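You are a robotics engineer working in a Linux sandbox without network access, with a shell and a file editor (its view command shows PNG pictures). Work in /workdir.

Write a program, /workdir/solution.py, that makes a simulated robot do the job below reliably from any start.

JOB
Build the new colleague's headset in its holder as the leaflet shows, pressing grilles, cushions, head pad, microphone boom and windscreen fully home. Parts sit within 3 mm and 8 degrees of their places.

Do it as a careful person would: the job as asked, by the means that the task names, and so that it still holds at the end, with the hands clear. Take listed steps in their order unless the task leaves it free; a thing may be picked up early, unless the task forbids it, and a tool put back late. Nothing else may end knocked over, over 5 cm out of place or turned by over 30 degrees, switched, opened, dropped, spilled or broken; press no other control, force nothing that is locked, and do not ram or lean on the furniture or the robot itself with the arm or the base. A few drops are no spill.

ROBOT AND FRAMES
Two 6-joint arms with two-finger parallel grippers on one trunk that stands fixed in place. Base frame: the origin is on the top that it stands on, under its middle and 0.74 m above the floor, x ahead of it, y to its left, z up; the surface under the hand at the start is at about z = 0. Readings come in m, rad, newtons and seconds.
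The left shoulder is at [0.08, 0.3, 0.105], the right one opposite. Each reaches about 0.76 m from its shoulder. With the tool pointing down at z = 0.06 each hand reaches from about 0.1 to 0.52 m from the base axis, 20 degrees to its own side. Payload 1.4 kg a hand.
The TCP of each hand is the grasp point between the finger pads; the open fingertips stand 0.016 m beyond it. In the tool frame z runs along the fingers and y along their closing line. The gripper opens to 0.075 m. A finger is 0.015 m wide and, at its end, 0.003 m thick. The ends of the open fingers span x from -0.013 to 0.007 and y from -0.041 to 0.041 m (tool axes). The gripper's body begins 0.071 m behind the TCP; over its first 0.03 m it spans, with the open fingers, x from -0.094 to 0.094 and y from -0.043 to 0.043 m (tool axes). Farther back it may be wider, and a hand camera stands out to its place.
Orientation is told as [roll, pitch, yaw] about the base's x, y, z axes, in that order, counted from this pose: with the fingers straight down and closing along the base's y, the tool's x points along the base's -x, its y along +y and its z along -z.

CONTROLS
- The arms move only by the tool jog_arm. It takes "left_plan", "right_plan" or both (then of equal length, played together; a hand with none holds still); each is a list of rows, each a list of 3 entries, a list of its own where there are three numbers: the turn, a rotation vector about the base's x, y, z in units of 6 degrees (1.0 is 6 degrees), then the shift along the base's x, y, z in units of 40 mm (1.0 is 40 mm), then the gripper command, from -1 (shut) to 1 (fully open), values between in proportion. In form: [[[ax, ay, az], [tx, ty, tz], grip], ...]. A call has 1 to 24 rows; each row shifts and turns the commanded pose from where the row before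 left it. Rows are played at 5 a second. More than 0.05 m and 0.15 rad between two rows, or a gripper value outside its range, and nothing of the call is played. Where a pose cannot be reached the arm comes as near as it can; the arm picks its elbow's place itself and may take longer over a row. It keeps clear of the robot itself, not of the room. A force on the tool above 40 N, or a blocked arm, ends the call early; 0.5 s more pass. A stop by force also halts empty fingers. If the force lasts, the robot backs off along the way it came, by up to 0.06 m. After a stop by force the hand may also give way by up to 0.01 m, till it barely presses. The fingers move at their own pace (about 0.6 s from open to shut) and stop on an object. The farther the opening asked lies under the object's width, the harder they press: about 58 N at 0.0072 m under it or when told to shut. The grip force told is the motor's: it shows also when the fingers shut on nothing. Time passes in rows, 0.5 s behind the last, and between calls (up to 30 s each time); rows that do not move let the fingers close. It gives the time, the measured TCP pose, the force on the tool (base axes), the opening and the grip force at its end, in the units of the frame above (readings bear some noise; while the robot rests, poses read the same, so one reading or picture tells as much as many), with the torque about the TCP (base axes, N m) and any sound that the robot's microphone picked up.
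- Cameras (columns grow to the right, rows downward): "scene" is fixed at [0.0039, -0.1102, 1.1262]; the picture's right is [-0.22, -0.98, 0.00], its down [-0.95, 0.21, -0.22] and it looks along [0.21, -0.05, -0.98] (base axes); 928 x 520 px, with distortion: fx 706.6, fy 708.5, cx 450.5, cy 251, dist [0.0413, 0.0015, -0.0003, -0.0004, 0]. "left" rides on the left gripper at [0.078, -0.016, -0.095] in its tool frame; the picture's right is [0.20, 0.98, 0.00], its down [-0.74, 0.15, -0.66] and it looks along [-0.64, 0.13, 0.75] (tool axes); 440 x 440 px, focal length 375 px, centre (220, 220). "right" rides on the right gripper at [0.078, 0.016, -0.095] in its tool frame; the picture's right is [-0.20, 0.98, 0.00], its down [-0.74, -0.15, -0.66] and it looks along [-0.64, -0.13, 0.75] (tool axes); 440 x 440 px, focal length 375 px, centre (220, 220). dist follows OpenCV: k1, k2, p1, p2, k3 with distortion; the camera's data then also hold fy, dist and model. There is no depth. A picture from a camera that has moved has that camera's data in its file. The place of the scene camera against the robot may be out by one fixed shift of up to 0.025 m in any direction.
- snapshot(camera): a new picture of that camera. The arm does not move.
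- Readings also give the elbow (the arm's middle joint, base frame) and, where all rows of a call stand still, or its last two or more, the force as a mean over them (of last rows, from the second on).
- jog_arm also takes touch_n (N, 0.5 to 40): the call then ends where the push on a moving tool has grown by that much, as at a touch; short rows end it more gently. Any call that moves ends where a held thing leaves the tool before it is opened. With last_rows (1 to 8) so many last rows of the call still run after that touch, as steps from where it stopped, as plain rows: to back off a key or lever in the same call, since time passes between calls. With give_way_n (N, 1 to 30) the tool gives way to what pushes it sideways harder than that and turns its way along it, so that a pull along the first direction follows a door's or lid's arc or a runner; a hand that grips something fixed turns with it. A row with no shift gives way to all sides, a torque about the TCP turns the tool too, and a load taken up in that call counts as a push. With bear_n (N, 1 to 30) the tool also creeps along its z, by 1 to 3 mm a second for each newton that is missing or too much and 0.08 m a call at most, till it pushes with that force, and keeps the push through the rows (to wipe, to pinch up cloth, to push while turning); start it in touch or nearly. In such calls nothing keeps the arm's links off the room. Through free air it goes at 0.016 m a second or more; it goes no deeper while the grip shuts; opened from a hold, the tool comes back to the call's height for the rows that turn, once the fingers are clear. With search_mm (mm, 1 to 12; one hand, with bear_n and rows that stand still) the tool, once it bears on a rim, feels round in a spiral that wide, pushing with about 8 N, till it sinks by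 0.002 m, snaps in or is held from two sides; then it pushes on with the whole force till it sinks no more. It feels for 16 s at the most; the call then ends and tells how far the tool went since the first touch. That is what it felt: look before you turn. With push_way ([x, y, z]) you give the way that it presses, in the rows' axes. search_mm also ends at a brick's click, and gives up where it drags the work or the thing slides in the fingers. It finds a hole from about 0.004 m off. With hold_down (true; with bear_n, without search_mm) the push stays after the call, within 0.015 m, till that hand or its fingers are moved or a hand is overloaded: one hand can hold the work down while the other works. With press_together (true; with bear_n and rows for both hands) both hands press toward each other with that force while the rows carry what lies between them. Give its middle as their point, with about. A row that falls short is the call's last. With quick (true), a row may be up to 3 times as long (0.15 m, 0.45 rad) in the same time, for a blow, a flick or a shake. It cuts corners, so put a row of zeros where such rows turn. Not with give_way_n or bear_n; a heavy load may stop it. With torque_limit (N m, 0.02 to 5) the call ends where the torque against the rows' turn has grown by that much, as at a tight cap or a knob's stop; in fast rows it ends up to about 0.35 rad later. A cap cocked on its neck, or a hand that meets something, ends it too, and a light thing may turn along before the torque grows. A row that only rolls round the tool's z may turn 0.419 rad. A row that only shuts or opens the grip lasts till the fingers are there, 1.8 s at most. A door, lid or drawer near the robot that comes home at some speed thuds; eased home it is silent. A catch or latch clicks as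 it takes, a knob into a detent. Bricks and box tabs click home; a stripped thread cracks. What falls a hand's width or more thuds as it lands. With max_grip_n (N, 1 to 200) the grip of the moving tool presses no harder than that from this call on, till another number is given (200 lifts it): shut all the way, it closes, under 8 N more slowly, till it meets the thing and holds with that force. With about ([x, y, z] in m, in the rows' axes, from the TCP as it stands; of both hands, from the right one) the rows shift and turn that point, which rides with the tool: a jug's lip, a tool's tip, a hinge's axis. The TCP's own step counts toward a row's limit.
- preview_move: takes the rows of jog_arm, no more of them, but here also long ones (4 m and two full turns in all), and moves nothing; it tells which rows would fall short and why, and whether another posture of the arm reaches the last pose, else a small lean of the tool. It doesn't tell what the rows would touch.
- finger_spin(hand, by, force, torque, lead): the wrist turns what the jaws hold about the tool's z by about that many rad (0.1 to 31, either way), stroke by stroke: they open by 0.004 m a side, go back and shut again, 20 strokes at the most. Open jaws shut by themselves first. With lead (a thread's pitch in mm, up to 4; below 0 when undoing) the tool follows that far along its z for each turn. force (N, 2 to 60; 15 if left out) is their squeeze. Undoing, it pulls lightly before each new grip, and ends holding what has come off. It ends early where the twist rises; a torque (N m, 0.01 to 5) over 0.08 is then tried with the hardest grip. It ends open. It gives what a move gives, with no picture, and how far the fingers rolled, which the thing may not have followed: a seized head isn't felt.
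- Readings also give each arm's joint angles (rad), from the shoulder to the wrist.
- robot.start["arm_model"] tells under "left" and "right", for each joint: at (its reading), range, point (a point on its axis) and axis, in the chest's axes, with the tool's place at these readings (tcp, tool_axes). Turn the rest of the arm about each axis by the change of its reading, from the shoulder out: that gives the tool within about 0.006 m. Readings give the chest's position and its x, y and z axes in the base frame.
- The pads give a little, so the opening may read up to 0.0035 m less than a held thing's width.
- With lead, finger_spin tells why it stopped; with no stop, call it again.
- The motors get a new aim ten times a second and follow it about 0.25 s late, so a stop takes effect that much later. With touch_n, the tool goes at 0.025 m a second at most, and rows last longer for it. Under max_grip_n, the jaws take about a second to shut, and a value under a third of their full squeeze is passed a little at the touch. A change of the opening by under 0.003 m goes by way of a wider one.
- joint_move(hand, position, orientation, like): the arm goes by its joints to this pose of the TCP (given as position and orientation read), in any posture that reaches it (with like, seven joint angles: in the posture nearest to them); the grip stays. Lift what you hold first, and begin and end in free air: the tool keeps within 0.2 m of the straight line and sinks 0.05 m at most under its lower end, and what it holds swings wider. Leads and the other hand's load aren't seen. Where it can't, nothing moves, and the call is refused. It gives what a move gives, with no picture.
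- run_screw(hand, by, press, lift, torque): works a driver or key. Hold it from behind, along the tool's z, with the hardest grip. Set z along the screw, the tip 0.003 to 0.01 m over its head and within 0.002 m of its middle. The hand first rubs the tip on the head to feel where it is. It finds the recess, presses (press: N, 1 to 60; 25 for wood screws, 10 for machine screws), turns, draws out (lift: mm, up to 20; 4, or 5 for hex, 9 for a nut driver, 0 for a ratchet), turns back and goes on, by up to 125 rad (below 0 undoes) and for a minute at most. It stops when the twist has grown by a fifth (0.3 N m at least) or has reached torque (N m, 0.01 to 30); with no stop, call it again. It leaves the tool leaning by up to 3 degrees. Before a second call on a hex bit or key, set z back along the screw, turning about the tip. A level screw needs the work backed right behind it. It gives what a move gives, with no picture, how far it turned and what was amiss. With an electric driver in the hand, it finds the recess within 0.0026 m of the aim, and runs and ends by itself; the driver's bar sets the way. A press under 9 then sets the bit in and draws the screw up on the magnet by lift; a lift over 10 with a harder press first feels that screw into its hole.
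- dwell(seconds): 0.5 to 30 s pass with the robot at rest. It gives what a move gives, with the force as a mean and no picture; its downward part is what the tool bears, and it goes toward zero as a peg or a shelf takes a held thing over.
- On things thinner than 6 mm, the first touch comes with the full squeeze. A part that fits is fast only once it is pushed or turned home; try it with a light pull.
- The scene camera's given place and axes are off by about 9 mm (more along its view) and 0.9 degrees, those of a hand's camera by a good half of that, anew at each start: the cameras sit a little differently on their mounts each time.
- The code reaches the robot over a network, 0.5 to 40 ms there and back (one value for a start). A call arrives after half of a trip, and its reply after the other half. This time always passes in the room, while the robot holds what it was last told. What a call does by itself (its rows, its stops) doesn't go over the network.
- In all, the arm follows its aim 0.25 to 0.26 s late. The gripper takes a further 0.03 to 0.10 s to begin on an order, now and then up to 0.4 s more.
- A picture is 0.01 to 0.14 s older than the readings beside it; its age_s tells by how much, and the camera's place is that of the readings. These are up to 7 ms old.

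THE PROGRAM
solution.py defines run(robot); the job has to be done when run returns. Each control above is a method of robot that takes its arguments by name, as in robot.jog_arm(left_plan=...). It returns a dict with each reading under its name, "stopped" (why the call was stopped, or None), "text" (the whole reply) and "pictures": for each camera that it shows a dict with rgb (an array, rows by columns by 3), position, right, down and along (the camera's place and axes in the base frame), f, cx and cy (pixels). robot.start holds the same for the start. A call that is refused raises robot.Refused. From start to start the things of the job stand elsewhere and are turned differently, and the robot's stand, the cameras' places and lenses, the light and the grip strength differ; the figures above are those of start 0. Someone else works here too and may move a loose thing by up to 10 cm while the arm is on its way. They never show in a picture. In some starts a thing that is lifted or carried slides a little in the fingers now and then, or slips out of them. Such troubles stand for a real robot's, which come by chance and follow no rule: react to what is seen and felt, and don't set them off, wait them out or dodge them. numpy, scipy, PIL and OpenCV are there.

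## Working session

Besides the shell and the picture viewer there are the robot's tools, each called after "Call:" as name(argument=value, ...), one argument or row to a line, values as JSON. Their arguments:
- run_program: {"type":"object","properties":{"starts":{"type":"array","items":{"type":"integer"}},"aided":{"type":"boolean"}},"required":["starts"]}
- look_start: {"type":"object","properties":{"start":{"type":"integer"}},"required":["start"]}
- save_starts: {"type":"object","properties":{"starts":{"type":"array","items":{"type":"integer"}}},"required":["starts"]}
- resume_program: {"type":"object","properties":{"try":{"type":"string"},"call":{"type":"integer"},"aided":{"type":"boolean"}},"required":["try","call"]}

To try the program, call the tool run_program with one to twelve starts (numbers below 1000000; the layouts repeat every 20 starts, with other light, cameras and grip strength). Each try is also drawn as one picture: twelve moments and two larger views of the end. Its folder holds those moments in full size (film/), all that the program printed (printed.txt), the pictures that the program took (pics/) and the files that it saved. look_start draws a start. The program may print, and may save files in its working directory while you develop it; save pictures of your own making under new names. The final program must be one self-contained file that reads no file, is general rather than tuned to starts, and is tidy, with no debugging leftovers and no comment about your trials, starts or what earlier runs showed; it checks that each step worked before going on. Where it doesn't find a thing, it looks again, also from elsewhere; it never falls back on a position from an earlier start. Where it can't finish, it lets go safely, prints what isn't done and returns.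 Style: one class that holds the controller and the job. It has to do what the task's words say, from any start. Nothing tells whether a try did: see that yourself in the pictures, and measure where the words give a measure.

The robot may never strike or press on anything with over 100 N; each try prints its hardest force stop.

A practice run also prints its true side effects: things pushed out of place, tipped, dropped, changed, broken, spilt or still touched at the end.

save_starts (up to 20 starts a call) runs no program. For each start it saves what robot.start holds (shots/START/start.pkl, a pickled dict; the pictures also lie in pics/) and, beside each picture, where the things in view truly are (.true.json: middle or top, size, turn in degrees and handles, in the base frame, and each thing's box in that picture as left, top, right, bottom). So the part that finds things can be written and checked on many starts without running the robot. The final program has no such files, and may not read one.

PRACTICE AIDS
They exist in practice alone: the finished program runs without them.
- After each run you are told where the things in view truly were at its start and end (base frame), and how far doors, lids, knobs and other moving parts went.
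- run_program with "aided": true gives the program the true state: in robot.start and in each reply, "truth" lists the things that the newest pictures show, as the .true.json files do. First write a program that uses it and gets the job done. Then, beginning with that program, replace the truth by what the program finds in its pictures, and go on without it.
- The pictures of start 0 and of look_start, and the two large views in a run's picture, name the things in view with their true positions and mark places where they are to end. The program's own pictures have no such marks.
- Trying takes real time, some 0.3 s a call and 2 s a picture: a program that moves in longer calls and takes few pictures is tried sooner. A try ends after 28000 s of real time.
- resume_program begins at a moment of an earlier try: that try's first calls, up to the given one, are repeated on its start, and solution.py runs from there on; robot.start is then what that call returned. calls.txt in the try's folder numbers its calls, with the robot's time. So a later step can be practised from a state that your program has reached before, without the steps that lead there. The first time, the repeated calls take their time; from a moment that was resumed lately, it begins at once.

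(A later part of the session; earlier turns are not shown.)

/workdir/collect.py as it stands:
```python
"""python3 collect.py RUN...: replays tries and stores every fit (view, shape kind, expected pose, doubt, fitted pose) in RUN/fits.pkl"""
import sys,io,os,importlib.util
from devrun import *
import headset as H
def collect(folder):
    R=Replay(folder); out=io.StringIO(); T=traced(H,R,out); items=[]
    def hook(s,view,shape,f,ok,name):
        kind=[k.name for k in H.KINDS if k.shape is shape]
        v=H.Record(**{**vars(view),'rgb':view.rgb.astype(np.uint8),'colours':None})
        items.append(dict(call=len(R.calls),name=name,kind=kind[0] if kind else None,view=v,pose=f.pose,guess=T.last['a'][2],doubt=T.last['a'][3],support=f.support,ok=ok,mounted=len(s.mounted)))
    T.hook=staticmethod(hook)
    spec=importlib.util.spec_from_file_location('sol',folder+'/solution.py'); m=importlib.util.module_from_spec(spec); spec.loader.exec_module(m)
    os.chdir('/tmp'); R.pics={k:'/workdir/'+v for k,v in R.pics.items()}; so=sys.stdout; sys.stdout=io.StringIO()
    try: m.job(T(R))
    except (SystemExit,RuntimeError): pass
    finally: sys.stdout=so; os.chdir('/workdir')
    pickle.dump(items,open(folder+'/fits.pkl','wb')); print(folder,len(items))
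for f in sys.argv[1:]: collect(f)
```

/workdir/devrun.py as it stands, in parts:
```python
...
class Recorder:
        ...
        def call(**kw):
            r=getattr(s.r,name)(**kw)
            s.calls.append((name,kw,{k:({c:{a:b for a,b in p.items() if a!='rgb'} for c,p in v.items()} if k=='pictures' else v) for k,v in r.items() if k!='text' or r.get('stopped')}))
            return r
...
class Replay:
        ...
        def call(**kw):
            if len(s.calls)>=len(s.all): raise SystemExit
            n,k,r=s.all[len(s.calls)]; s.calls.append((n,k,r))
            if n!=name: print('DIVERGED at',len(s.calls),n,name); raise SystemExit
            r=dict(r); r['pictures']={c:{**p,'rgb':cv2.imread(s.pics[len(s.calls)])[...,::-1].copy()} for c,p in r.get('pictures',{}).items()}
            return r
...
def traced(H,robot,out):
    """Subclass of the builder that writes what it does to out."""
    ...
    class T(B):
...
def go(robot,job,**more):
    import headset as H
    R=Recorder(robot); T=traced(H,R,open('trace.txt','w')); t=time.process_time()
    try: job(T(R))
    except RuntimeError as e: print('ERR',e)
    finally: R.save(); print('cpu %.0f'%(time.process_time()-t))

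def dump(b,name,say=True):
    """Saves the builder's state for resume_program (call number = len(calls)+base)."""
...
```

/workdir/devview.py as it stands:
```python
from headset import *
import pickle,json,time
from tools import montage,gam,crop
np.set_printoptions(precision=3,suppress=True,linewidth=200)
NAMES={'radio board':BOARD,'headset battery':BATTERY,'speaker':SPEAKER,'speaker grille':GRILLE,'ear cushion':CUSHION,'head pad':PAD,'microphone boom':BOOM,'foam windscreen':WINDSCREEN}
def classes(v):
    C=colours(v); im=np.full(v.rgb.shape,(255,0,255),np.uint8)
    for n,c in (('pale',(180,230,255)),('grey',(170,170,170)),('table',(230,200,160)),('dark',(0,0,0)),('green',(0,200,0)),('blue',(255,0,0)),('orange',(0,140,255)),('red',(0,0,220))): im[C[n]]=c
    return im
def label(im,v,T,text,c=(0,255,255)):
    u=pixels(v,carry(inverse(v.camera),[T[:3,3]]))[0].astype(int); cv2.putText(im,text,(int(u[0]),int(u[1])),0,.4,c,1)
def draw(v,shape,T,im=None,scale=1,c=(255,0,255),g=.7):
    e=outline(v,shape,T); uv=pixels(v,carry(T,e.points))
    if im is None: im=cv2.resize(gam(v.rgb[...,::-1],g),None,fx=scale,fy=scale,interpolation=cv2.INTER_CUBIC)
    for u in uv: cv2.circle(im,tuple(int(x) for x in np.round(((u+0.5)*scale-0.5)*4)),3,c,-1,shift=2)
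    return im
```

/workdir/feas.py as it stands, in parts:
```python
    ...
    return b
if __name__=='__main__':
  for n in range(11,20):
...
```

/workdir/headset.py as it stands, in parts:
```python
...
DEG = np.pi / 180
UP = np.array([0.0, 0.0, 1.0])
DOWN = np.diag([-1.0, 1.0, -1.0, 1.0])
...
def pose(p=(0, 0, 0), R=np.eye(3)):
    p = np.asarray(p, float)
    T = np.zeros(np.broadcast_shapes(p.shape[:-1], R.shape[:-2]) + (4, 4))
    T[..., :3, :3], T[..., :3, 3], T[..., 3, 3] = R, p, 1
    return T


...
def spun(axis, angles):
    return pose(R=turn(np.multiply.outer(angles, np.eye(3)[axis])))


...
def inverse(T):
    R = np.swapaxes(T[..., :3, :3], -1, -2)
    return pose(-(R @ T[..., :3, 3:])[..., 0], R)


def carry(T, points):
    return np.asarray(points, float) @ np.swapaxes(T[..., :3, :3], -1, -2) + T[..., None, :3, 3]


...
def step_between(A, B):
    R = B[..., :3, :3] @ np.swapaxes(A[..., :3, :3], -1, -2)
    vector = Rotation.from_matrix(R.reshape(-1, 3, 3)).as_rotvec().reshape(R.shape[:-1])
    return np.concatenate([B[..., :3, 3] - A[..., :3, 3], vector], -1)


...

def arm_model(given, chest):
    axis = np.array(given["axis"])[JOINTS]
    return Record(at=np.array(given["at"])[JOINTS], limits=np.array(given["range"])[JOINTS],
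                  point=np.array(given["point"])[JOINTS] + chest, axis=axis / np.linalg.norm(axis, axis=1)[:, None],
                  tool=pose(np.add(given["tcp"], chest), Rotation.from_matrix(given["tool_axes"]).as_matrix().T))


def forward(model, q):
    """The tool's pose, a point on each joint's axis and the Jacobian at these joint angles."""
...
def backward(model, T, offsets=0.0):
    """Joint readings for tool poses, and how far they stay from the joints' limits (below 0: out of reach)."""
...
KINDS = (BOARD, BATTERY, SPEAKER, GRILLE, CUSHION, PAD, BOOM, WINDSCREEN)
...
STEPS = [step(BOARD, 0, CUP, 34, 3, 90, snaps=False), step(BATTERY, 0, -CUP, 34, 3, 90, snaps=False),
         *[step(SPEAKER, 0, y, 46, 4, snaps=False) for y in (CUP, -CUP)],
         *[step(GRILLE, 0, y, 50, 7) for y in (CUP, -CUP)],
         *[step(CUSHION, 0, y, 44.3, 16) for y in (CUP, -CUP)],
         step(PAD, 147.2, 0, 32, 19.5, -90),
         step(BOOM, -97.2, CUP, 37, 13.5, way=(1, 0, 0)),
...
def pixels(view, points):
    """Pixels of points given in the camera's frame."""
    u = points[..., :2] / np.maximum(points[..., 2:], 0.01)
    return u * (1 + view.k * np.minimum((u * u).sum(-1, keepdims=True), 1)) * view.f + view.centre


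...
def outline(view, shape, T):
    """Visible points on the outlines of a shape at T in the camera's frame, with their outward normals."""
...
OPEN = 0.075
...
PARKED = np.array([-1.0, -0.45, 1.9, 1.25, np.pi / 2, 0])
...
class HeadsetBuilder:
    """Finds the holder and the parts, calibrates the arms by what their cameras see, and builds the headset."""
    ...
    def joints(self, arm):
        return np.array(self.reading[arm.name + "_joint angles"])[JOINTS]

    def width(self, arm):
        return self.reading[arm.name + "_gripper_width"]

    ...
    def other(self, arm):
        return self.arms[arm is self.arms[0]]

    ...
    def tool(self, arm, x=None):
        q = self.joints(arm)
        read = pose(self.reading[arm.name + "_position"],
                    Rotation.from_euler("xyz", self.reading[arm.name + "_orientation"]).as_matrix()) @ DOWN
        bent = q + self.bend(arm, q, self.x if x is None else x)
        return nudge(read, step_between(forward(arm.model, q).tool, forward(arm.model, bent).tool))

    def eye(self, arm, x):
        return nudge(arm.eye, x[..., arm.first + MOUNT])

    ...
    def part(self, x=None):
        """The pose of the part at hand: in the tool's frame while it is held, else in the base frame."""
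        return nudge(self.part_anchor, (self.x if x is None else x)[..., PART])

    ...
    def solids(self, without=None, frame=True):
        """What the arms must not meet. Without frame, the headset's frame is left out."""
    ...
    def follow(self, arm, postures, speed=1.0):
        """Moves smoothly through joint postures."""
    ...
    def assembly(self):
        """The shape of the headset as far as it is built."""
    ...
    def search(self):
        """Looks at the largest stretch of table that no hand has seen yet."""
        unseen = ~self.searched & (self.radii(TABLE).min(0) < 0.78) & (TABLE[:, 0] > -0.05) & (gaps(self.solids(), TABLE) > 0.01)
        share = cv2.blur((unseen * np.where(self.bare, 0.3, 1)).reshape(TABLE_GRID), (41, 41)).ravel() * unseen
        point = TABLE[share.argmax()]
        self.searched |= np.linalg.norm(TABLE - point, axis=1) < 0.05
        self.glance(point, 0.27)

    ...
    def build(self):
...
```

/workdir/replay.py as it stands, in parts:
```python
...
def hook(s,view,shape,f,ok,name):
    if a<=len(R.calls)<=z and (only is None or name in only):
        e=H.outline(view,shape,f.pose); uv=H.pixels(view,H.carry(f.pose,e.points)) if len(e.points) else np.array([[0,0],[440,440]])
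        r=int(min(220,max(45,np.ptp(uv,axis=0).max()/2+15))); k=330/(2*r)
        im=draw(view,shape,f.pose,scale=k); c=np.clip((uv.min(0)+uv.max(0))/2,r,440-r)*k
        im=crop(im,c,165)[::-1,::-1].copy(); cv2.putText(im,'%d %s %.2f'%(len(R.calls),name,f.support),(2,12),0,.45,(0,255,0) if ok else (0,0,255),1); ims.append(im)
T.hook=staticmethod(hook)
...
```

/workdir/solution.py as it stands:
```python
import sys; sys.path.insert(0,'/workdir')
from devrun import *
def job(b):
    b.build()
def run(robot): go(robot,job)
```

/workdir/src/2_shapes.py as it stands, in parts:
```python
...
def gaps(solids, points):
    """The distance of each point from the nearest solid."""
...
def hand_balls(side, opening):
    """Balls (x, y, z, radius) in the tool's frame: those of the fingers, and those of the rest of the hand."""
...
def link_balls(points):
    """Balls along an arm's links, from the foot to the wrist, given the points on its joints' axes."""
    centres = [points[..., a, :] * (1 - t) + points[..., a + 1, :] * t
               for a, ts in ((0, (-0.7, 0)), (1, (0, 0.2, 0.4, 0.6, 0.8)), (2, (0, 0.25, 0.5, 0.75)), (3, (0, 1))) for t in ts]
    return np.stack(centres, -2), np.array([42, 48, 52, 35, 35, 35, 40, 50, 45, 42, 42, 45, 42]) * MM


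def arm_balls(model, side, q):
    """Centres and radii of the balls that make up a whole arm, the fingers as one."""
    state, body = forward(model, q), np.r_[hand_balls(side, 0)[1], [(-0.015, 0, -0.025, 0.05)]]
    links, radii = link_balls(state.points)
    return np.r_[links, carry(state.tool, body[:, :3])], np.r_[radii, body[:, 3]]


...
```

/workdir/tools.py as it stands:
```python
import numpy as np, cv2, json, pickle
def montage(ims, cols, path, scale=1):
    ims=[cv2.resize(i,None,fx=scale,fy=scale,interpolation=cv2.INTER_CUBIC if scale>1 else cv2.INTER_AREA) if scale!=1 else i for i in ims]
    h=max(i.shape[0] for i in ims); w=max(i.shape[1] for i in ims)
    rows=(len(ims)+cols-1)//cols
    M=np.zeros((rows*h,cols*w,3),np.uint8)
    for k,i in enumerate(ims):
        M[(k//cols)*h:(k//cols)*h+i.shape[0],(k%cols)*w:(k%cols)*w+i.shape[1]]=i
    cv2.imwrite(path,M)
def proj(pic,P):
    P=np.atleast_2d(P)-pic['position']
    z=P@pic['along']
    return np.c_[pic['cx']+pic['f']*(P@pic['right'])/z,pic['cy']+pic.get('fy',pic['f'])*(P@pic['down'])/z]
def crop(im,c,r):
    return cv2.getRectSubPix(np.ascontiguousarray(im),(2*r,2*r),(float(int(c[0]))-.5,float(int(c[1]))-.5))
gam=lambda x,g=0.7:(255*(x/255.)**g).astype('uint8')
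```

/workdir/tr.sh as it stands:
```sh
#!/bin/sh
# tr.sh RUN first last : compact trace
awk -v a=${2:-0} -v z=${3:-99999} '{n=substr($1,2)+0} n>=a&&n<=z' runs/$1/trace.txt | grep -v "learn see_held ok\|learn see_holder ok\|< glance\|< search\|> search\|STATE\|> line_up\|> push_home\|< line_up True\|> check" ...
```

```bash
cd /workdir && ./tr.sh 027_start4 | grep -v "see_part ok\|see_fingers\|work\|press\|CUT\|< \(pick\|mount\|check\|push_home\) True\|None" | cut -c1-60 | tr '\n' ' ' | sed 's/learn //g; s/ sup//g' | fold -w 220
```

```text
[3] > calibrate right [6] see_holder NO 0.06 n 1035 surp 0 [ 1. 0.9 -0.  [6] see_holder NO 0.06 n 1040 surp 1 [ -3.4 1.6 -0 [13] < calibrate True [13] > carry_out radio board glance [13] [13] > calibrate left [18] see_ho
lder NO 0.16 n 796 surp 1 [ 0.5 1.4 -3. [18] see_holder NO 0.24 n 791 surp 3 [ 5.2 -7.2 1. [24] < calibrate True glance [27] [30] [33] [35] [38] [41] [44] [46] [48] [51] [54 [71] > pick right radio board [86] < pick Fals
e glance [86] [90] [93] [95] [98] [102] [107] [110] [112] [115] > pick right radio board [130] < pick False glance [130] [134] > pick right radio board [149] see_held NO 0.10 n 69 surp 0 [ 0.1 -0.3 -0.1 [149] > mount rig
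ht radio board [151] see_held NO 0.24 n 48 surp 0 [ 0. 0.1 -0.1 0 [157] see_held NO 0.24 n 46 surp 0 [ 0. 0. -0. -1. [159] see_held NO 0.38 n 50 surp 0 [-0. 0. -0. 5.5 [170] > carry_out battery [170] > drag battery glanc
e [184] [186] > pick right battery [196] > mount right battery [208] > carry_out speaker [208] > pick right speaker [218] > mount right speaker [239] < push_home False [259] < push_home False [274] < push_home False [293
] < push_home False [310] < push_home False [312] < mount False [312] > put_down right [319] > pick right speaker [330] > mount right speaker [342] > carry_out speaker [342] > pick right speaker [352] > mount right speak
er [368] > carry_out grille [368] > pick right grille [378] > mount right grille [399] > carry_out grille glance [399] [402] > pick right grille [415] > mount right grille [429] > carry_out cushion [429] > pick right cus
hion [442] > mount right cushion [475] > carry_out cushion [475] > pick right cushion [485] > mount right cushion [500] > carry_out head pad glance [500] [502] > pick right head pad [506] see_part NO 0.37 n 170 surp 1 [-
0. -0. 1.4 1 [507] < pick False [507] > pick right head pad [511] see_part NO 0.36 n 169 surp 0 [-0.4 -0. 1.1  [512] < pick False [512] > pick right head pad [516] see_part NO 0.37 n 168 surp 1 [-0.4 -0.3 1.1 [517] < pic
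k False [517] > pick right head pad [521] see_part NO 0.36 n 172 surp 1 [ 0.5 -0.3 1.1 [522] < pick False [522] > pick right head pad [526] see_part NO 0.37 n 171 surp 1 [-0.7 -0.1 1.3 [527] < pick False [527] > pick rig
ht head pad [531] see_part NO 0.36 n 170 surp 1 [-0.3 0. 1.4 1 [532] < pick False [532] > pick right head pad [536] see_part NO 0.36 n 172 surp 1 [-0.5 0.2 1.7  [537] < pick False [537] > pick right head pad [541] see_pa
rt NO 0.39 n 169 surp 1 [ 0.7 -0.8 1.  [542] < pick False [542] > pick right head pad [546] see_part NO 0.35 n 172 surp 0 [ 0. -0.6 0.6  [547] < pick False [547] > pick right head pad [551] see_part NO 0.35 n 172 surp 1 
[ 0. -0.3 1. 1 [552] < pick False [552] > pick right head pad [556] see_part NO 0.36 n 170 surp 1 [ 0.6 -1. 0.5  [557] < pick False [557] > pick right head pad [561] see_part NO 0.37 n 171 surp 1 [ 0.3 -0.5 1.  [562] < p
ick False [562] > pick right head pad [566] see_part NO 0.37 n 170 surp 1 [ 0.4 -0.3 1.1 [567] < pick False [567] > pick right head pad [571] see_part NO 0.39 n 172 surp 1 [ 0.8 -1.1 0.8 [572] < pick False [572] > pick r
ight head pad [576] see_part NO 0.35 n 176 surp 1 [-0.2 -0.8 0.6 [577] < pick False [577] > pick right head pad [581] see_part NO 0.37 n 170 surp 1 [ 0.3 -0.4 1.  [582] < pick False [582] > pick right head pad [592] > mo
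unt right head pad [615] > carry_out microphone boom [615] > pick left microphone boom [619] < pick False glance [619] [621] > pick left microphone boom [631] > mount left microphone boom [634] see_held NO 0.31 n 122 sur
p 0 [ 0.1 0. -0. 0 [634] see_holder NO 0.41 n 251 surp 1 [-0.9 -0.6 - [636] see_held NO 0.32 n 120 surp 0 [ 0. 0. -0. 1. [636] see_holder NO 0.49 n 230 surp 1 [ 0.4 1.1 0. [638] see_held NO 0.33 n 120 surp 0 [-0.2 0.7 0.
9  [638] see_holder NO 0.44 n 260 surp 0 [ 0. 0.6 0.3 [640] see_held NO 0.31 n 121 surp 0 [-0. 0.1 0.1 2 [640] see_holder NO 0.50 n 223 surp 0 [ 0.2 0.6 0. [642] see_held NO 0.31 n 123 surp 0 [ 0. -0. -0. 2 [644] see_hel
d NO 0.31 n 122 surp 0 [-0. 0. 0.1 -1 [646] see_held NO 0.29 n 123 surp 0 [ 0. -0.1 0.1  [646] see_held NO 0.30 n 121 surp 0 [ 0. -0. 0.2 1 [646] < line_up False [649] see_held NO 0.31 n 122 surp 0 [ 0. -0.1 0.1  [651] s
ee_held NO 0.30 n 121 surp 0 [-0. 0.1 0.2 2 [653] see_held NO 0.31 n 121 surp 0 [ 0. -0.1 0.1  [655] see_held NO 0.30 n 121 surp 0 [ 0. -0. -0. 1 [655] see_held NO 0.30 n 121 surp 0 [ 0. -0.1 -0.  [655] < line_up False [
658] see_held NO 0.31 n 121 surp 0 [ 0. -0.1 0.1  [658] see_holder NO 0.47 n 221 surp 2 [-0.9 -1.2 - [660] see_held NO 0.30 n 121 surp 0 [ 0. -0. 0.1 0 [660] see_held NO 0.30 n 121 surp 0 [ 0. 0. 0. 3.7 [660] < line_up F
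alse [663] see_held NO 0.32 n 123 surp 0 [ 0. -0. -0.1  [665] see_held NO 0.29 n 123 surp 0 [ 0. -0. 0.2 - [665] see_held NO 0.27 n 122 surp 0 [-0. 0.2 0.5 7 [665] < line_up False [668] see_held NO 0.31 n 121 surp 0 [-0.
 -0. 0.4 3 [668] see_held NO 0.30 n 125 surp 1 [ 0.5 -0.5 1.6 [670] < mount False [670] > put_down left [672] see_held NO 0.35 n 122 surp 1 [ 0.6 -0.3 1.4 [677] > pick right microphone boom [694] > mount right microphone
 boom [713] > carry_out windscreen [713] > pick right windscreen [725] > mount right windscreen [730] see_holder NO 0.11 n 113 surp 0 [-1.4 0.4 0. [730] see_holder NO 0.34 n 118 surp 4 [-3.5 1.4 1. [733] see_holder NO 0.
09 n 111 surp 0 [-0.6 -0.1 - [735] see_holder NO 0.40 n 112 surp 0 [-0.5 0.3 0. [737] see_holder NO 0.45 n 109 surp 0 [ 0.1 0.2 0. [739] see_holder NO 0.40 n 116 surp 0 [ 0.4 -0.1 - [741] see_holder NO 0.42 n 116 surp 0 
[ 0.1 0. -0. [743] see_holder NO 0.43 n 111 surp 0 [ 0.1 0.2 0. [745] see_holder NO 0.45 n 111 surp 0 [ 0.1 0.1 -0 [748] see_held NO 0.31 n 76 surp 0 [-0. -0.1 -0.3  [748] see_holder NO 0.46 n 109 surp 0 [ 0.1 -0.1 - [75
0] see_held NO 0.33 n 77 surp 0 [ 0. 0. -0.2 1. [750] see_holder NO 0.05 n 112 surp 0 [ 0.3 0.1 0. [752] see_held NO 0.34 n 77 surp 0 [ 0. 0. -0.3 8. [752] see_holder NO 0.43 n 108 surp 0 [ 0.1 -0. -0 [754] see_held NO 0
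.34 n 77 surp 0 [ 0. 0. -0.4 12 [754] see_holder NO 0.37 n 109 surp 2 [ 1.1 -0. -0 [756] see_held NO 0.39 n 78 surp 0 [ 0. 0. -0.4 8. [756] see_holder NO 0.38 n 112 surp 1 [ 0.9 -0.2 - [758] see_held NO 0.36 n 79 surp 0 
[ 0. -0. -0.4 0 [758] see_holder NO 0.02 n 126 surp 0 [-0.4 0. 0.  [758] see_holder NO 0.11 n 109 surp 7 [ 4. 0.1 -0. [760] see_held NO 0.36 n 79 surp 0 [ 0. 0. -0.3 9. [760] see_holder NO 0.37 n 105 surp 1 [ 0.4 -0. -0 
[762] see_held NO 0.37 n 79 surp 0 [ 0. -0. -0. -0 [764] see_holder NO 0.39 n 104 surp 1 [ 0.7 -0.1 0 [772] < push_home False [775] see_holder NO 0.29 n 116 surp 2 [-1.4 -0.6 - [777] see_held NO 0.37 n 80 surp 0 [-0. -0.
1 -0. - [787] see_holder NO 0.47 n 119 surp 0 [-0.4 0.1 0. [790] see_held NO 0.35 n 78 surp 0 [ 0. -0. 0.1 0. [790] see_holder NO 0.49 n 111 surp 0 [-0.2 0. 0.2 [792] see_held NO 0.36 n 78 surp 0 [ 0. -0. -0.7 3 [792] se
e_holder NO 0.47 n 114 surp 0 [-0.2 -0.1 0 [794] see_holder NO 0.45 n 115 surp 0 [ 0.4 -0.2 0 [796] see_holder NO 0.45 n 115 surp 0 [-0. -0.2 0. [798] see_held NO 0.38 n 80 surp 0 [ 0. -0. -0.2 0 [804] see_holder NO 0.41
 n 102 surp 1 [-0.6 0. 0.  [812] < push_home False [817] see_held NO 0.39 n 80 surp 0 [-0. -0. 0.1 -0 [830] see_held NO 0.36 n 79 surp 0 [-0. 0. 0.2 0.9 [832] see_held NO 0.40 n 79 surp 0 [-0. 0. -0.1 4. [836] see_held N
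O 0.39 n 79 surp 0 [-0. -0. -0.1 0 [836] see_holder NO 0.36 n 113 surp 3 [-1.4 0.2 0. [838] see_holder NO 0.39 n 118 surp 4 [ 1.7 -0.2 - [840] see_holder NO 0.29 n 104 surp 3 [-1.6 0.1 0. [850] < push_home False [863] se
e_held NO 0.39 n 78 surp 0 [-0. 0. -0. 1.3 [865] see_held NO 0.40 n 79 surp 0 [-0. 0. -0.1 3. [871] see_holder NO 0.49 n 104 surp 1 [-0.6 0.1 -0 [873] see_holder NO 0.36 n 105 surp 1 [-0.6 0. 0.  [881] < push_home False 
[883] < mount False [883] > put_down right [891] > pick right windscreen [905] see_held NO 0.25 n 46 surp 0 [ 0.2 0.4 -0. - [905] > mount right windscreen [908] see_holder NO 0.33 n 59 surp 0 [ 0.6 0.4 0.1 [918] see_hold
er NO 0.49 n 87 surp 0 [-0.1 0.4 0.1 [922] see_holder NO 0.43 n 87 surp 1 [-0.4 -0.1 0. [924] see_holder NO 0.38 n 108 surp 1 [-0. 0.1 -0. [926] see_holder NO 0.31 n 76 surp 0 [ 0.4 0.1 0.  [931] see_holder NO 0.43 n 272
 surp 2 [ 0.5 -1.5 - 
```

```bash
cd /workdir && (python3 collect.py runs/027_start0 runs/027_start5 runs/027_start9 runs/027_start17 & python3 collect.py runs/027_start4 runs/027_start6; wait) 2>&1 | tail; cat > show.py <<'EOF'
"""python3 show.py RUN call[:name] ...: draws the stored fits (last one of that name at that call)."""
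from devview import *
import sys,os
def shape_of(i):
    if i['kind']: return next(k.shape for k in KINDS if k.name==i['kind'])
    b=HeadsetBuilder.__new__(HeadsetBuilder); b.mounted=STEPS[:i['mounted']]; return b.assembly()
def tile(v,shape,T,text,ok=True,size=330):
    e=outline(v,shape,T); uv=pixels(v,carry(T,e.points)) if len(e.points) else np.array([[0,0],[440,440]])
    r=int(min(220,max(45,np.ptp(uv,axis=0).max()/2+15))); k=size/(2*r)
    im=crop(draw(v,shape,T,scale=k),np.clip((uv.min(0)+uv.max(0))/2,r,440-r)*k,size//2)[::-1,::-1].copy(); cv2.putText(im,text,(2,12),0,.45,(0,255,0) if ok else (0,0,255),1); return im
def load(run):
    items=pickle.load(open(f'runs/{run}/fits.pkl','rb'))
    for i in items: i['view'].rgb=i['view'].rgb.astype(np.float32); i['run']=run
    return items
if __name__=='__main__':
    ims=[]
    if os.path.exists('v/a.png'): os.remove('v/a.png')
    for a in sys.argv[1:]:
        if 'start' in a: items=load(a); continue
        c,_,n=a.partition(':'); m=[i for i in items if i['call']>=int(c) and i['name'].endswith(n) and i['name']!='see_fingers']; i=[j for j in m if j['call']==m[0]['call']][-1]
        ims.append(tile(i['view'],shape_of(i),i['pose'],'%d %s %.2f'%(i['call'],i['name'],i['support']),i['ok']))
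    montage(ims,min(4,len(ims)),'v/a.png')
EOF
python3 show.py 027_start4 77:part 149:held 236:held 236:holder 506:part 636:held 636:holder 748:held 748:holder 758:holder 836:holder 905:held; ./tr.sh 027_start4 218 275 | cut -c1-70 | grep -v press | head -30
```

```text
runs/027_start0 289
runs/027_start5 58
runs/027_start9 138
runs/027_start17 156
runs/027_start4 587
runs/027_start6 306
[218] < pick True
[218] > mount right speaker
[220] work True [ -0.7 1.9 18.4 -11.8 10.5 3.9] w 34.6
[222] work True [ 0.8 -1.4 5.7 -6.2 1.6 -8.7] w 34.6
[224] work True [ 1.6 -1.5 5.3 -5.9 2.6 6.3] w 34.6
[226] work True [-0.4 -2.1 3.1 -4.5 9.9 0.8] w 34.6
[228] work True [ 0.8 -0.4 4.5 3.5 2.8 -1. ] w 34.6
[230] work True [-0. -1. 5.1 3.2 1.6 -7.9] w 34.6
[232] work True [-0.3 -1.2 7.2 7. -0.6 2.8] w 34.6
[235] work True [-0.2 -0.6 2.1 3.6 -0.3 -3.8] w 34.6
[237] work True [-0.2 -0.7 2.3 3.6 -0.8 -3.3] w 34.6
[239] work True [-0.1 -0.6 2.1 10.7 -2.3 -3.5] w 34.6
[239] < push_home False
[242] work True [-0.1 -1.4 15.4 -3.6 3.2 -2.7] w 34.6
[244] work True [ 0.1 -0.9 6. -3.6 2. -3.4] w 34.6
[246] work True [-0.7 0.2 5.4 1.1 9.3 13.7] w 34.6
[248] work True [-1.1 -0.8 4.8 -2.7 10.4 7.1] w 34.6
[250] work True [-0.7 -0.5 5.3 -1.1 7.4 6.5] w 34.6
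[252] work True [-0.4 -1.4 7.3 -0.5 -0.1 -0.8] w 34.6
[254] work True [-0.6 -0.5 4.4 -5.2 7.9 -2.9] w 34.6
[257] work True [ 0.1 0.9 2.6 4.7 -2.2 -6.7] w 34.6
[259] work True [ 0.2 1. 2.3 7.4 -0.8 -5.7] w 34.6
[259] < push_home False
[262] work True [-0.3 -0.3 14.1 -3.8 2.2 -0.7] w 34.6
[264] work True [-1. -1.3 5.7 0.1 0.8 1.2] w 34.6
[266] work True [ 0.5 0.9 6.3 12. -8. 1. ] w 34.6
[268] work True [-0.1 -0. 6.6 8.3 -6.1 2.4] w 34.6
[270] work True [-0.2 0.1 2.6 7.8 -4. 3. ] w 34.6
[272] work True [-0.2 0.1 2.6 7.8 -4. 3. ] w 34.6
[274] work True [-0.3 0.2 2.5 8.5 -4.7 2.4] w 34.6
```

View /workdir/v/a.png

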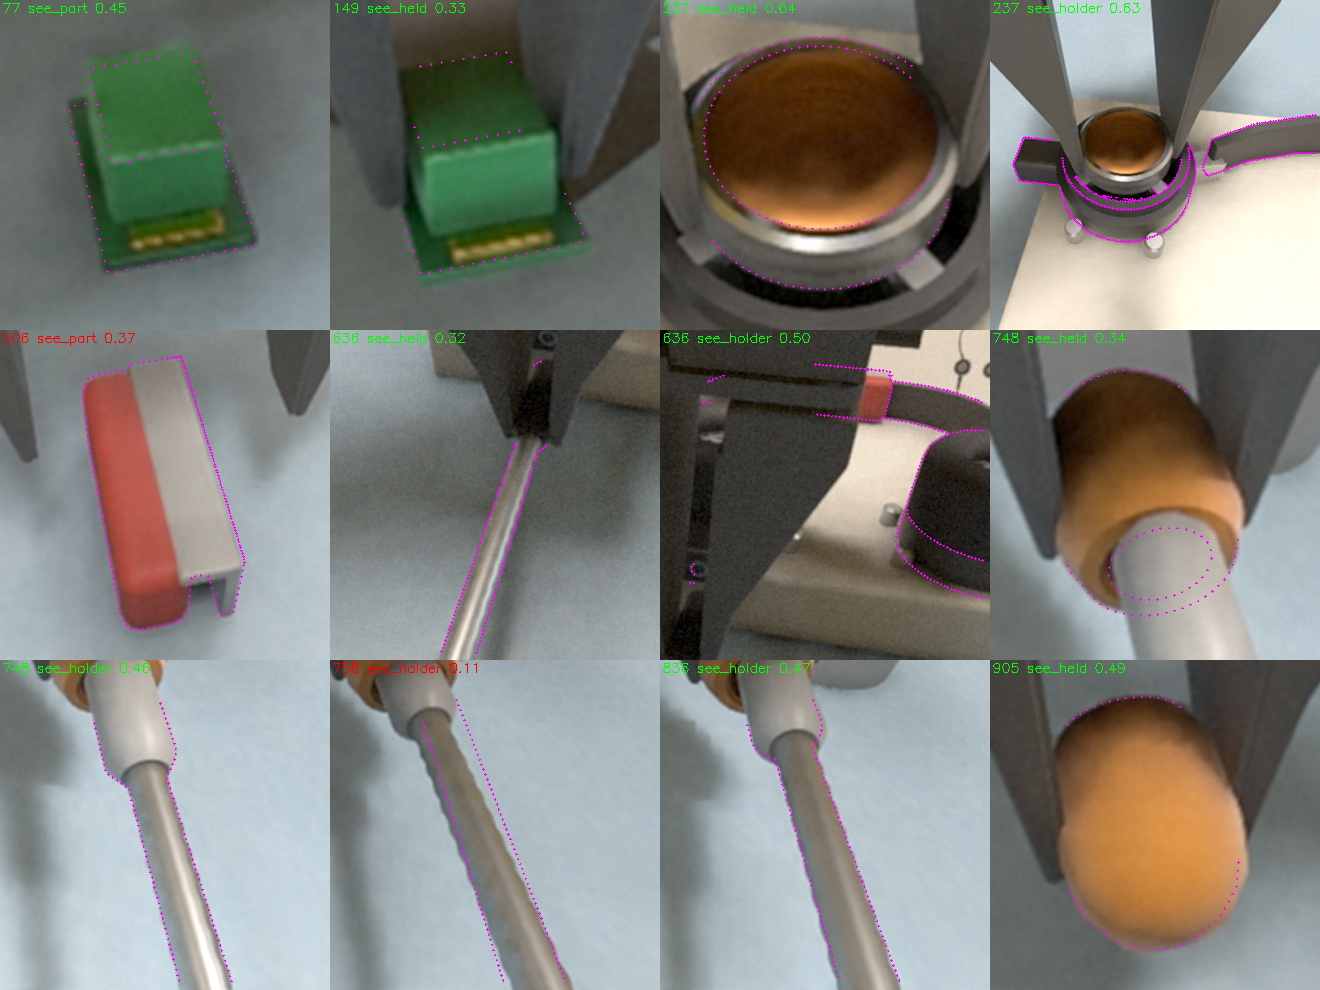

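```bash
cd /workdir && cat > gr.py <<'EOF'
import sys,io,os
from devrun import *
import headset as H
for folder in sys.argv[1:]:
    R=Replay(folder); out=io.StringIO(); T=traced(H,R,out); rows=[]
    class G(T):
        def set_grip(s,arm,o,**k):
            if o==0 and k:
                s._tip=(H.inverse(s.part())@s.tool(arm)@H.pose(H.TIPS))[:3,3]; s._z0=s.tool(arm)[2,3]; s._t=H.carry(s.tool(arm),[H.TIPS])[0,2]
            T.set_grip(s,arm,o,**k)
            if o==0 and k: s._dz=s.tool(arm)[2,3]-s._z0; s._w=s.width(arm)
        def grasp(s,arm,kind,grip):
            s._tip=None; r=T.grasp(s,arm,kind,grip)
            if s._tip is not None:
                got=(H.inverse(s.part())@H.pose(H.TIPS))[:3,3]*1000 if arm.held is not None else None
                rows.append('%d %s %s plan z %.1f est %s sink %.1f w %.1f held %s'%(len(R.calls),arm.name[0],kind.name.split()[-1][:4],(grip@H.pose(H.TIPS))[2,3]*1000,(s._tip*1000).round(1),s._dz*1000,s._w*1000,got if got is None else got.round(1)))
            return r
    os.chdir('/tmp'); R.pics={k:'/workdir/'+v for k,v in R.pics.items()}; so=sys.stdout; sys.stdout=io.StringIO()
    try: G(R).build()
    except (SystemExit,RuntimeError): pass
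    finally: sys.stdout=so; os.chdir('/workdir')
    print(folder); print('\n'.join(rows))
EOF
(python3 gr.py runs/027_start0 runs/027_start17 > /tmp/a.txt & python3 gr.py runs/027_start4 > /tmp/b.txt; wait); cat /tmp/a.txt /tmp/b.txt | sed 's/  */ /g'
```

```text
runs/027_start0
37 l boar plan z 4.5 est [2.5 0.2 3.7] sink -1.8 w 11.2 held [ 4. -0. 3.2]
114 r batt plan z 4.5 est [2.1 0.5 3.9] sink -0.3 w 12.0 held [2.2 0. 3.9]
138 r spea plan z 4.5 est [0. 0.3 3.7] sink -1.2 w 34.4 held [-0.2 -0.1 3.5]
168 l spea plan z 5.3 est [ 0.6 -1.3 5.2] sink -0.4 w 34.2 held [ 0.6 -1.6 5.6]
211 r gril plan z 3.0 est [-2.2 -1.3 3.1] sink -0.2 w 49.8 held [-0.6 0.3 3.2]
289 r gril plan z 3.0 est [0.3 0.5 2.7] sink -1.0 w 50.1 held [-1.1 0.2 1.5]
325 r cush plan z 7.0 est [-0.5 -0.1 7.2] sink -1.6 w 57.1 held [-1.1 -0.8 5.9]
354 l cush plan z 8.7 est [-0.7 -0.7 8.3] sink -0.6 w 56.3 held [-0.5 -0.1 7.5]
388 r pad plan z 8.8 est [-1.8 -0.1 8.7] sink -0.7 w 22.7 held [-2.4 0.1 8.4]
426 r boom plan z -3.2 est [35.6 -1.1 -2.5] sink 0.0 w 10.1 held [34.9 -0.2 -2.1]
474 r wind plan z -5.2 est [ 0.1 0.9 -8. ] sink 0.4 w 20.7 held [-0. 0.1 -8. ]
runs/027_start17
42 r boar plan z 6.2 est [3.1 0.8 4. ] sink 0.1 w 15.0 held [2.6 0. 4.1]
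141 r boar plan z 6.2 est [0.5 0.4 5. ] sink 0.3 w 11.2 held [0.1 0. 5.1]
245 r batt plan z 4.5 est [ 2.7 -1.1 3.8] sink 0.2 w 12.1 held [2.6 0.1 3.9]
282 r batt plan z 5.3 est [-4.2 -0.4 5.9] sink -0.8 w 12.2 held [-5.2 0. 5.7]
runs/027_start4
86 r boar plan z 6.2 est [ 0. 0.1 31.8] sink -2.6 w 0.0 held None
130 r boar plan z 6.2 est [-1.8 3.6 26.6] sink -5.1 w 0.0 held None
149 r boar plan z 6.2 est [ 0.4 -0. 11.1] sink -2.5 w 15.0 held [-1.1 0.5 6.8]
196 r batt plan z 4.5 est [ 2. -0.9 4.6] sink 0.0 w 12.2 held [ 1.7 -0.1 4.6]
218 r spea plan z 4.5 est [ 0.6 -0.7 4.6] sink -1.2 w 34.6 held [ 0.9 -0.4 3.9]
330 r spea plan z 4.5 est [-0. -0.6 5.2] sink -1.1 w 34.7 held [ 0.5 -2.1 4.6]
352 r spea plan z 4.5 est [0.7 0.2 5.3] sink -1.4 w 34.6 held [-0.3 -0.1 4.9]
378 r gril plan z 3.0 est [0.7 0.2 3. ] sink -0.1 w 49.8 held [ 0.6 -0.2 2.8]
415 r gril plan z 5.4 est [0.6 1.4 4.4] sink -0.6 w 49.8 held [0.4 0.5 3.6]
442 r cush plan z 7.0 est [-2. 0.8 6.8] sink -0.1 w 56.8 held [-1.8 -1. 7. ]
485 r cush plan z 8.7 est [-0.9 1.6 9.5] sink -0.0 w 56.5 held [-0.7 0.6 8.9]
592 r pad plan z 8.8 est [-0.5 0.4 8. ] sink -1.7 w 22.6 held [0.9 0.1 7.2]
631 l boom plan z -3.2 est [33.3 0.6 -3.8] sink 0.0 w 10.2 held [33.3 0.3 -3.7]
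694 r boom plan z -3.2 est [36.9 5.8 -1.3] sink -0.1 w 10.2 held [36.9 -0.4 -1.5]
725 r wind plan z -5.2 est [-0.6 -0.8 -5.2] sink 0.0 w 20.8 held [-0.8 0.2 -5.1]
905 r wind plan z -5.1 est [ 1.9 2.5 -3.3] sink -1.7 w 21.0 held [ 3.4 -1.2 -6.7]
```

```bash
cd /workdir && cat > t.py <<'EOF'
from devview import *
import glob
for f in sorted(glob.glob('runs/0[12]*/calls.pkl')):
    try: st,c=pickle.load(open(f,'rb'))
    except Exception: continue
    if 'arm_model' not in st: continue
    b=HeadsetBuilder(Record(start=st)); last=-9
    for i,(n,k,r) in enumerate(c):
        m=[(key,v) for key,v in r.items() if 'out of reach' in key]
        if not m or i-last<2: continue
        last=i; b.reading=r; arm=b.arms[m[0][0].startswith('right')]; q=b.joints(arm); s=forward(arm.model,q)
        fing,body=hand_balls(arm.side,b.width(arm)); hand=np.r_[fing,body]; L,LR=link_balls(s.points)
        C=np.r_[carry(s.tool,hand[:,:3]),L[5:]]; R=np.r_[hand[:,3],LR[5:]]; nm=['f']*len(fing)+['b%d'%j for j in range(len(body))]+['l%d'%j for j in range(5,len(L))]
        g=gaps(b.solids()[:2],C)-R; own=np.linalg.norm(C[:len(hand),None]-L[:6],axis=-1)-R[:len(hand),None]-LR[:6]; a,z=np.unravel_index(own.argmin(),own.shape)
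        print(f[5:-10],i+1,arm.name[0],m[0][1][m[0][1].index(':')+2:][:22],'q',q.round(2),'trunk %.0f %s'%(g.min()*1000,nm[g.argmin()]),C[g.argmin()].round(2),'own %.0f %s-%d'%(own.min()*1000,nm[a],z))
EOF
python3 t.py
```

```text
025_start0 385 r the arm would meet the q [ 1.38  0.81  1.    1.01  1.29 -0.69] trunk 36 l8 [ 0.11 -0.03  0.29] own 242 b6-5
025_start0 390 r the arm would meet the q [ 1.37  0.78  1.12  0.89  1.3  -0.68] trunk 38 l8 [ 0.11 -0.04  0.29] own 252 b6-5
027_start0 191 l joint 4 at its end (1  q [ 1.26  0.93  0.59  1.53  1.7  -1.87] trunk 61 l7 [0.13 0.08 0.26] own 253 b0-5
027_start0 235 l the arm would meet the q [ 1.17 -0.26  2.33  1.34  1.52  0.2 ] trunk 90 l12 [0.14 0.1  0.21] own 5 b6-3
027_start17 301 r joint 4 at its end (1  q [0.41 0.43 1.31 1.52 1.48 0.72] trunk 211 l7 [ 0.18 -0.25  0.35] own 160 b6-5
027_start17 345 r the arm would meet the q [ 1.39  0.5   1.48  0.77  1.01 -0.97] trunk 37 l9 [ 0.11 -0.03  0.32] own 254 b9-5
027_start4 76 r the arm would meet the q [ 1.46  0.82  0.95  1.22  1.31 -1.09] trunk 16 l8 [ 0.09 -0.03  0.29] own 249 b6-5
027_start4 78 r the arm would meet the q [ 1.46  0.82  0.95  1.22  1.31 -1.09] trunk 16 l8 [ 0.09 -0.03  0.29] own 249 b6-5
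027_start4 80 r the arm would meet the q [ 1.46  0.82  0.95  1.22  1.31 -1.09] trunk 16 l8 [ 0.09 -0.03  0.29] own 249 b6-5
027_start4 82 r the arm would meet the q [ 1.46  0.82  0.95  1.22  1.31 -1.09] trunk 16 l8 [ 0.09 -0.03  0.29] own 249 b6-5
027_start4 120 r the arm would meet the q [ 1.45  0.85  0.92  1.26  1.29 -1.09] trunk 19 l8 [ 0.09 -0.02  0.28] own 245 b6-5
027_start4 122 r the arm would meet the q [ 1.45  0.85  0.92  1.26  1.29 -1.09] trunk 19 l8 [ 0.09 -0.02  0.28] own 245 b6-5
027_start4 124 r the arm would meet the q [ 1.45  0.85  0.92  1.26  1.29 -1.09] trunk 19 l8 [ 0.09 -0.02  0.28] own 245 b6-5
027_start4 126 r the arm would meet the q [ 1.45  0.85  0.92  1.26  1.29 -1.09] trunk 19 l8 [ 0.09 -0.02  0.28] own 245 b6-5
027_start4 141 r the arm would meet the q [ 1.46  0.84  0.96  1.2   1.31 -1.09] trunk 17 l8 [ 0.09 -0.02  0.28] own 251 b6-5
027_start4 143 r the arm would meet the q [ 1.45  0.84  1.    1.16  1.3  -1.08] trunk 19 l8 [ 0.09 -0.02  0.28] own 254 b6-5
027_start4 145 r the arm would meet the q [ 1.45  0.84  1.    1.16  1.3  -1.08] trunk 19 l8 [ 0.09 -0.02  0.28] own 254 b6-5
```

```bash
cd /workdir && python3 - <<'EOF'
s=open('t.py').read()
s=s.replace("        print(f[5:-10]","        o=b.other(arm); oc,orr=arm_balls(o.model,o.side,b.joints(o)); ap=np.linalg.norm(C[:,None]-oc,axis=-1)-R[:,None]-orr; u,w=np.unravel_index(ap.argmin(),ap.shape)\n        if 'meet' in m[0][1] and (i<77 or i>140): print('apart %.0f %s-%d'%(ap.min()*1000,nm[u],w),C[u].round(2),oc[w].round(2),f[5:-10]").replace("m[0][1][m[0][1].index(':')+2:][:22],'q',q.round(2),","")
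open('t.py','w').write(s)
EOF
python3 t.py; python3 - <<'EOF'
import pickle
st=pickle.load(open('/workdir/shots/0/start.pkl','rb')); print([k for k in st]); print(st['arm_model'].keys())
EOF
```

```text
apart 27 b1-3 [0.09 0.22 0.15] [0.06 0.3  0.15] 025_start0 385 r trunk 36 l8 [ 0.11 -0.03  0.29] own 242 b6-5
apart 31 b1-2 [0.1  0.22 0.13] [0.07 0.32 0.11] 025_start0 390 r trunk 38 l8 [ 0.11 -0.04  0.29] own 252 b6-5
apart 269 l11-7 [0.14 0.12 0.3 ] [ 0.01 -0.22  0.34] 027_start0 235 l trunk 90 l12 [0.14 0.1  0.21] own 5 b6-3
apart 46 b0-4 [0.09 0.19 0.18] [0.05 0.28 0.2 ] 027_start17 345 r trunk 37 l9 [ 0.11 -0.03  0.32] own 254 b9-5
apart 17 b0-3 [0.08 0.23 0.15] [0.06 0.3  0.15] 027_start4 76 r trunk 16 l8 [ 0.09 -0.03  0.29] own 249 b6-5
apart 18 b0-2 [0.08 0.23 0.13] [0.07 0.32 0.1 ] 027_start4 143 r trunk 19 l8 [ 0.09 -0.02  0.28] own 254 b6-5
apart 18 b0-2 [0.08 0.23 0.13] [0.07 0.32 0.1 ] 027_start4 145 r trunk 19 l8 [ 0.09 -0.02  0.28] own 254 b6-5
['stopped', 'text', 't', 'left_position', 'left_orientation', 'left_ft_force', 'left_wrist_torque', 'left_gripper_width', 'left_gripper_force', 'left_joint angles', 'left_elbow', 'right_position', 'right_orientation', 'right_ft_force', 'right_wrist_torque', 'right_gripper_width', 'right_gripper_force', 'right_joint angles', 'right_elbow', 'chest position', 'chest axes', 'pictures', 'arm_model']
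dict_keys(['left', 'right'])
```

```bash
cd /workdir && cat > solution.py <<'EOF'
import sys; sys.path.insert(0,'/workdir')
from devrun import *
from headset import *
def job(b):
    for arm in b.arms:
        q=b.joints(arm); b.follow(arm,[q,q+0.4*np.eye(6)[0]*PARKED,PARKED])
    rng=np.random.default_rng(1); out=[]
    for n in range(900):
        arm=b.arms[n%2]; via=np.array([0,.3,1.5,1.2,np.pi/2,0])
        while True:
            mode=n//2%3
            if mode==0: p=arm.model.point[0]*(1,1,0)+spun(2,rng.uniform(-2,2))[:3,0]*rng.uniform(.03,.16)
            elif mode==1: p=np.array([rng.uniform(-.03,.12),rng.uniform(-.15,.15),0])
            else: p=np.array([rng.uniform(.02,.2),arm.side*rng.uniform(.05,.3),0])
            T=pose(p+rng.uniform(.02,.13)*UP)@spun(2,rng.uniform(-4,4))@spun(1,rng.uniform(-.6,.6))@spun(0,rng.uniform(-.3,.3))@DOWN
            g,play=backward(arm.model,T)
            if play>.05: break
        via[0]=g[0]*.3; via[5]=g[5]*.6
        qs=np.r_[np.linspace(arm.aim,via,6),(via+(g-via)*(1-(1-np.linspace(0,1,20)[1:,None])**1.7))]
        path=forward(arm.model,qs).tool; rows=[[list(s[3:]/(6*DEG)),list(s[:3]/.04),1] for s in step_between(path[:-1],path[1:])]
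        r=b.robot.r.preview_move(**{arm.name+'_plan':rows}); out.append((arm.name,qs,r['text']))
        if n<4: print(r['text'][:500])
    pickle.dump(out,open('prev.pkl','wb'))
def run(robot): go(robot,job)
EOF
```

```text
(no output)
```

Call:
run_program(
  starts=[0],
)

```text
start 0: the program ran to its end; ended at 9 s after 902 calls; force stops 0; side effects: none; picture: runs/028_start0/film.png
truly, at the start (base frame, m): radio board middle [0.294, 0.209, 0.006], turned 70.0 degrees; headset battery middle [0.373, -0.406, 0.006], turned 91.0 degrees; speaker middle [0.373, 0.339, 0.006], turned 99.0 degrees; speaker middle [0.272, -0.261, 0.006], turned 34.0 degrees; speaker grille middle [0.101, 0.068, 0.005], turned 65.0 degrees; ear cushion middle [0.139, 0.199, 0.013], turned -45.0 degrees; speaker grille middle [0.243, -0.574, 0.005], turned -105.0 degrees; ear cushion middle [0.135, -0.112, 0.013], turned -117.0 degrees; head pad middle [0.168, -0.237, 0.012], turned -25.0 degrees; microphone boom middle [0.302, 0.12, 0.006], turned 36.0 degrees; foam windscreen middle [0.467, -0.447, 0.011], turned 38.0 degrees; headset frame middle [0.334, -0.1, 0.041], turned -90.0 degrees; leaflet middle [0.567, -0.124, 0.133], turned -88.0 degrees
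truly, at the end (base frame, m): radio board middle [0.294, 0.209, 0.006], turned 70.0 degrees; headset battery middle [0.373, -0.406, 0.006], turned 91.0 degrees; speaker middle [0.373, 0.339, 0.006], turned 99.0 degrees; speaker middle [0.272, -0.261, 0.006], turned 34.0 degrees; speaker grille middle [0.101, 0.068, 0.005], turned 65.0 degrees; ear cushion middle [0.139, 0.199, 0.013], turned -45.0 degrees; speaker grille middle [0.243, -0.574, 0.005], turned -105.0 degrees; ear cushion middle [0.135, -0.112, 0.013], turned -117.0 degrees; head pad middle [0.168, -0.237, 0.012], turned -25.0 degrees; microphone boom middle [0.302, 0.12, 0.006], turned 36.0 degrees; foam windscreen middle [0.467, -0.447, 0.011], turned 38.0 degrees; headset frame middle [0.334, -0.1, 0.041], turned -90.0 degrees
left hand would fall short: row 20, 21, 22, 23 (row 20: the arm would meet the robot's body; short by 0.007 m and 0.052 rad; no clear posture reaches the last pose from here)
right hand would fall short: row 17, 18, 19, 20, 21, 22, 23, 24 (row 17: the arm would meet the robot's body; short by 0.014 m and 0.017 rad; no clear posture reaches the last pose from here)
left hand would fall short: row 17, 18, 19, 20, 21, 22, 23, 24 (row 17: the arm would meet the other arm; short by 0.021 m and 0.07 rad; no clear posture reaches the last pose from here; it does with the tool turned by [-0.14, 0.209, -0.052] rad about the base axes)
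every row is in reach
cpu 2
```

```bash
cd /workdir && cat > prev.py <<'EOF'
from devview import *
import re,collections
st=pickle.load(open('shots/0/start.pkl','rb')); b=HeadsetBuilder(Record(start=st)); data=pickle.load(open('runs/028_start0/prev.pkl','rb'))
def parts(arm,q):
    s=forward(arm.model,q); fing,body=hand_balls(arm.side,OPEN); hand=np.r_[fing,body]; L,LR=link_balls(s.points)
    C=np.r_[carry(s.tool,hand[:,:3]),L[5:]]; R=np.r_[hand[:,3],LR[5:]]; nm=['f']*len(fing)+['b%d'%j for j in range(len(body))]+['l%d'%j for j in range(5,len(L))]
    g=gaps(b.solids()[:2],C)-R; own=np.linalg.norm(C[:len(hand),None]-L[:6],axis=-1)-R[:len(hand),None]-LR[:6]; a,z=np.unravel_index(own.argmin(),own.shape)
    oc,orr=b.other(arm).parked; ap=np.linalg.norm(C[:,None]-oc,axis=-1)-R[:,None]-orr
    return Record(C=C,R=R,nm=nm,trunk=g.min(),tn=nm[g.argmin()],tc=C[g.argmin()],own=own.min(),on='%s-%d'%(nm[a],z),apart=ap.min())
rows=[]
for name,qs,text in data:
    arm=b.arms[name=='right']; m=re.search(r'\(row (\d+): ([^;]*)',text)
    rows.append((arm,qs,int(m[1]) if m else None,m[2] if m else 'ok'))
if __name__=='__main__':
    print(collections.Counter(r[3] for r in rows))
    G=collections.defaultdict(list)
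    for arm,qs,k,why in rows:
        if k is None or k<7: continue
        p=parts(arm,qs[k])
        if 'other' in why: G['apart'].append(p.apart)
        elif 'body' in why:
            G['trunk '+p.tn+(' low' if p.tc[2]<.17 else ' high') if p.trunk<p.own else 'own '+p.on].append(min(p.trunk,p.own))
    for k,v in sorted(G.items()): print(k,len(v),(np.percentile(v,[0,50,90,100])*1000).round(0))
    ok=[parts(arm,qs[-1 if k is None else k-1]) for arm,qs,k,why in rows if k is None or k>7]
    print('ok mins',[(np.percentile([getattr(p,n) for p in ok],[0,2,10])*1000).round(0) for n in ('trunk','own','apart')])
EOF
python3 prev.py
```

```text
Counter({"the arm would meet the robot's body": 449, 'ok': 373, 'the arm would meet the other arm': 78})
apart 78 [-22.  11.  24.  28.]
own b0-2 3 [ 7. 10. 15. 16.]
own b1-2 3 [1. 3. 7. 8.]
own b2-2 1 [24. 24. 24. 24.]
own b4-2 2 [12. 17. 21. 23.]
own b5-2 1 [4. 4. 4. 4.]
own b6-2 23 [-28. -18.  -8.  -3.]
own b6-3 29 [-22. -14.  -3.  32.]
own b6-4 7 [-19. -15. -11. -11.]
own f-2 129 [-26.  -7.  14.  39.]
trunk b0 high 6 [-42. -34. -26. -20.]
trunk b0 low 14 [-47. -19. -12.   3.]
trunk b1 high 11 [-50. -39. -28. -20.]
trunk b1 low 13 [-45. -25. -11.  -8.]
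trunk b6 high 7 [-57. -51. -23. -15.]
trunk b6 low 16 [-52. -37. -20.  15.]
trunk b9 high 3 [-55. -49. -37. -35.]
trunk f high 1 [-26. -26. -26. -26.]
trunk f low 37 [-31. -14.  -5.  29.]
trunk l10 high 30 [-76. -41. -23. -11.]
trunk l11 high 42 [-75. -45. -15.  -5.]
trunk l12 high 28 [-64. -45. -26.  -2.]
trunk l7 high 7 [17. 26. 34. 40.]
trunk l8 high 16 [-15.  19.  33.  48.]
trunk l9 high 20 [-66. -49.  -2.  10.]
ok mins [array([-74., -57., -35.]), array([-21.,  -9.,  -1.]), array([-3., 15., 29.])]
```

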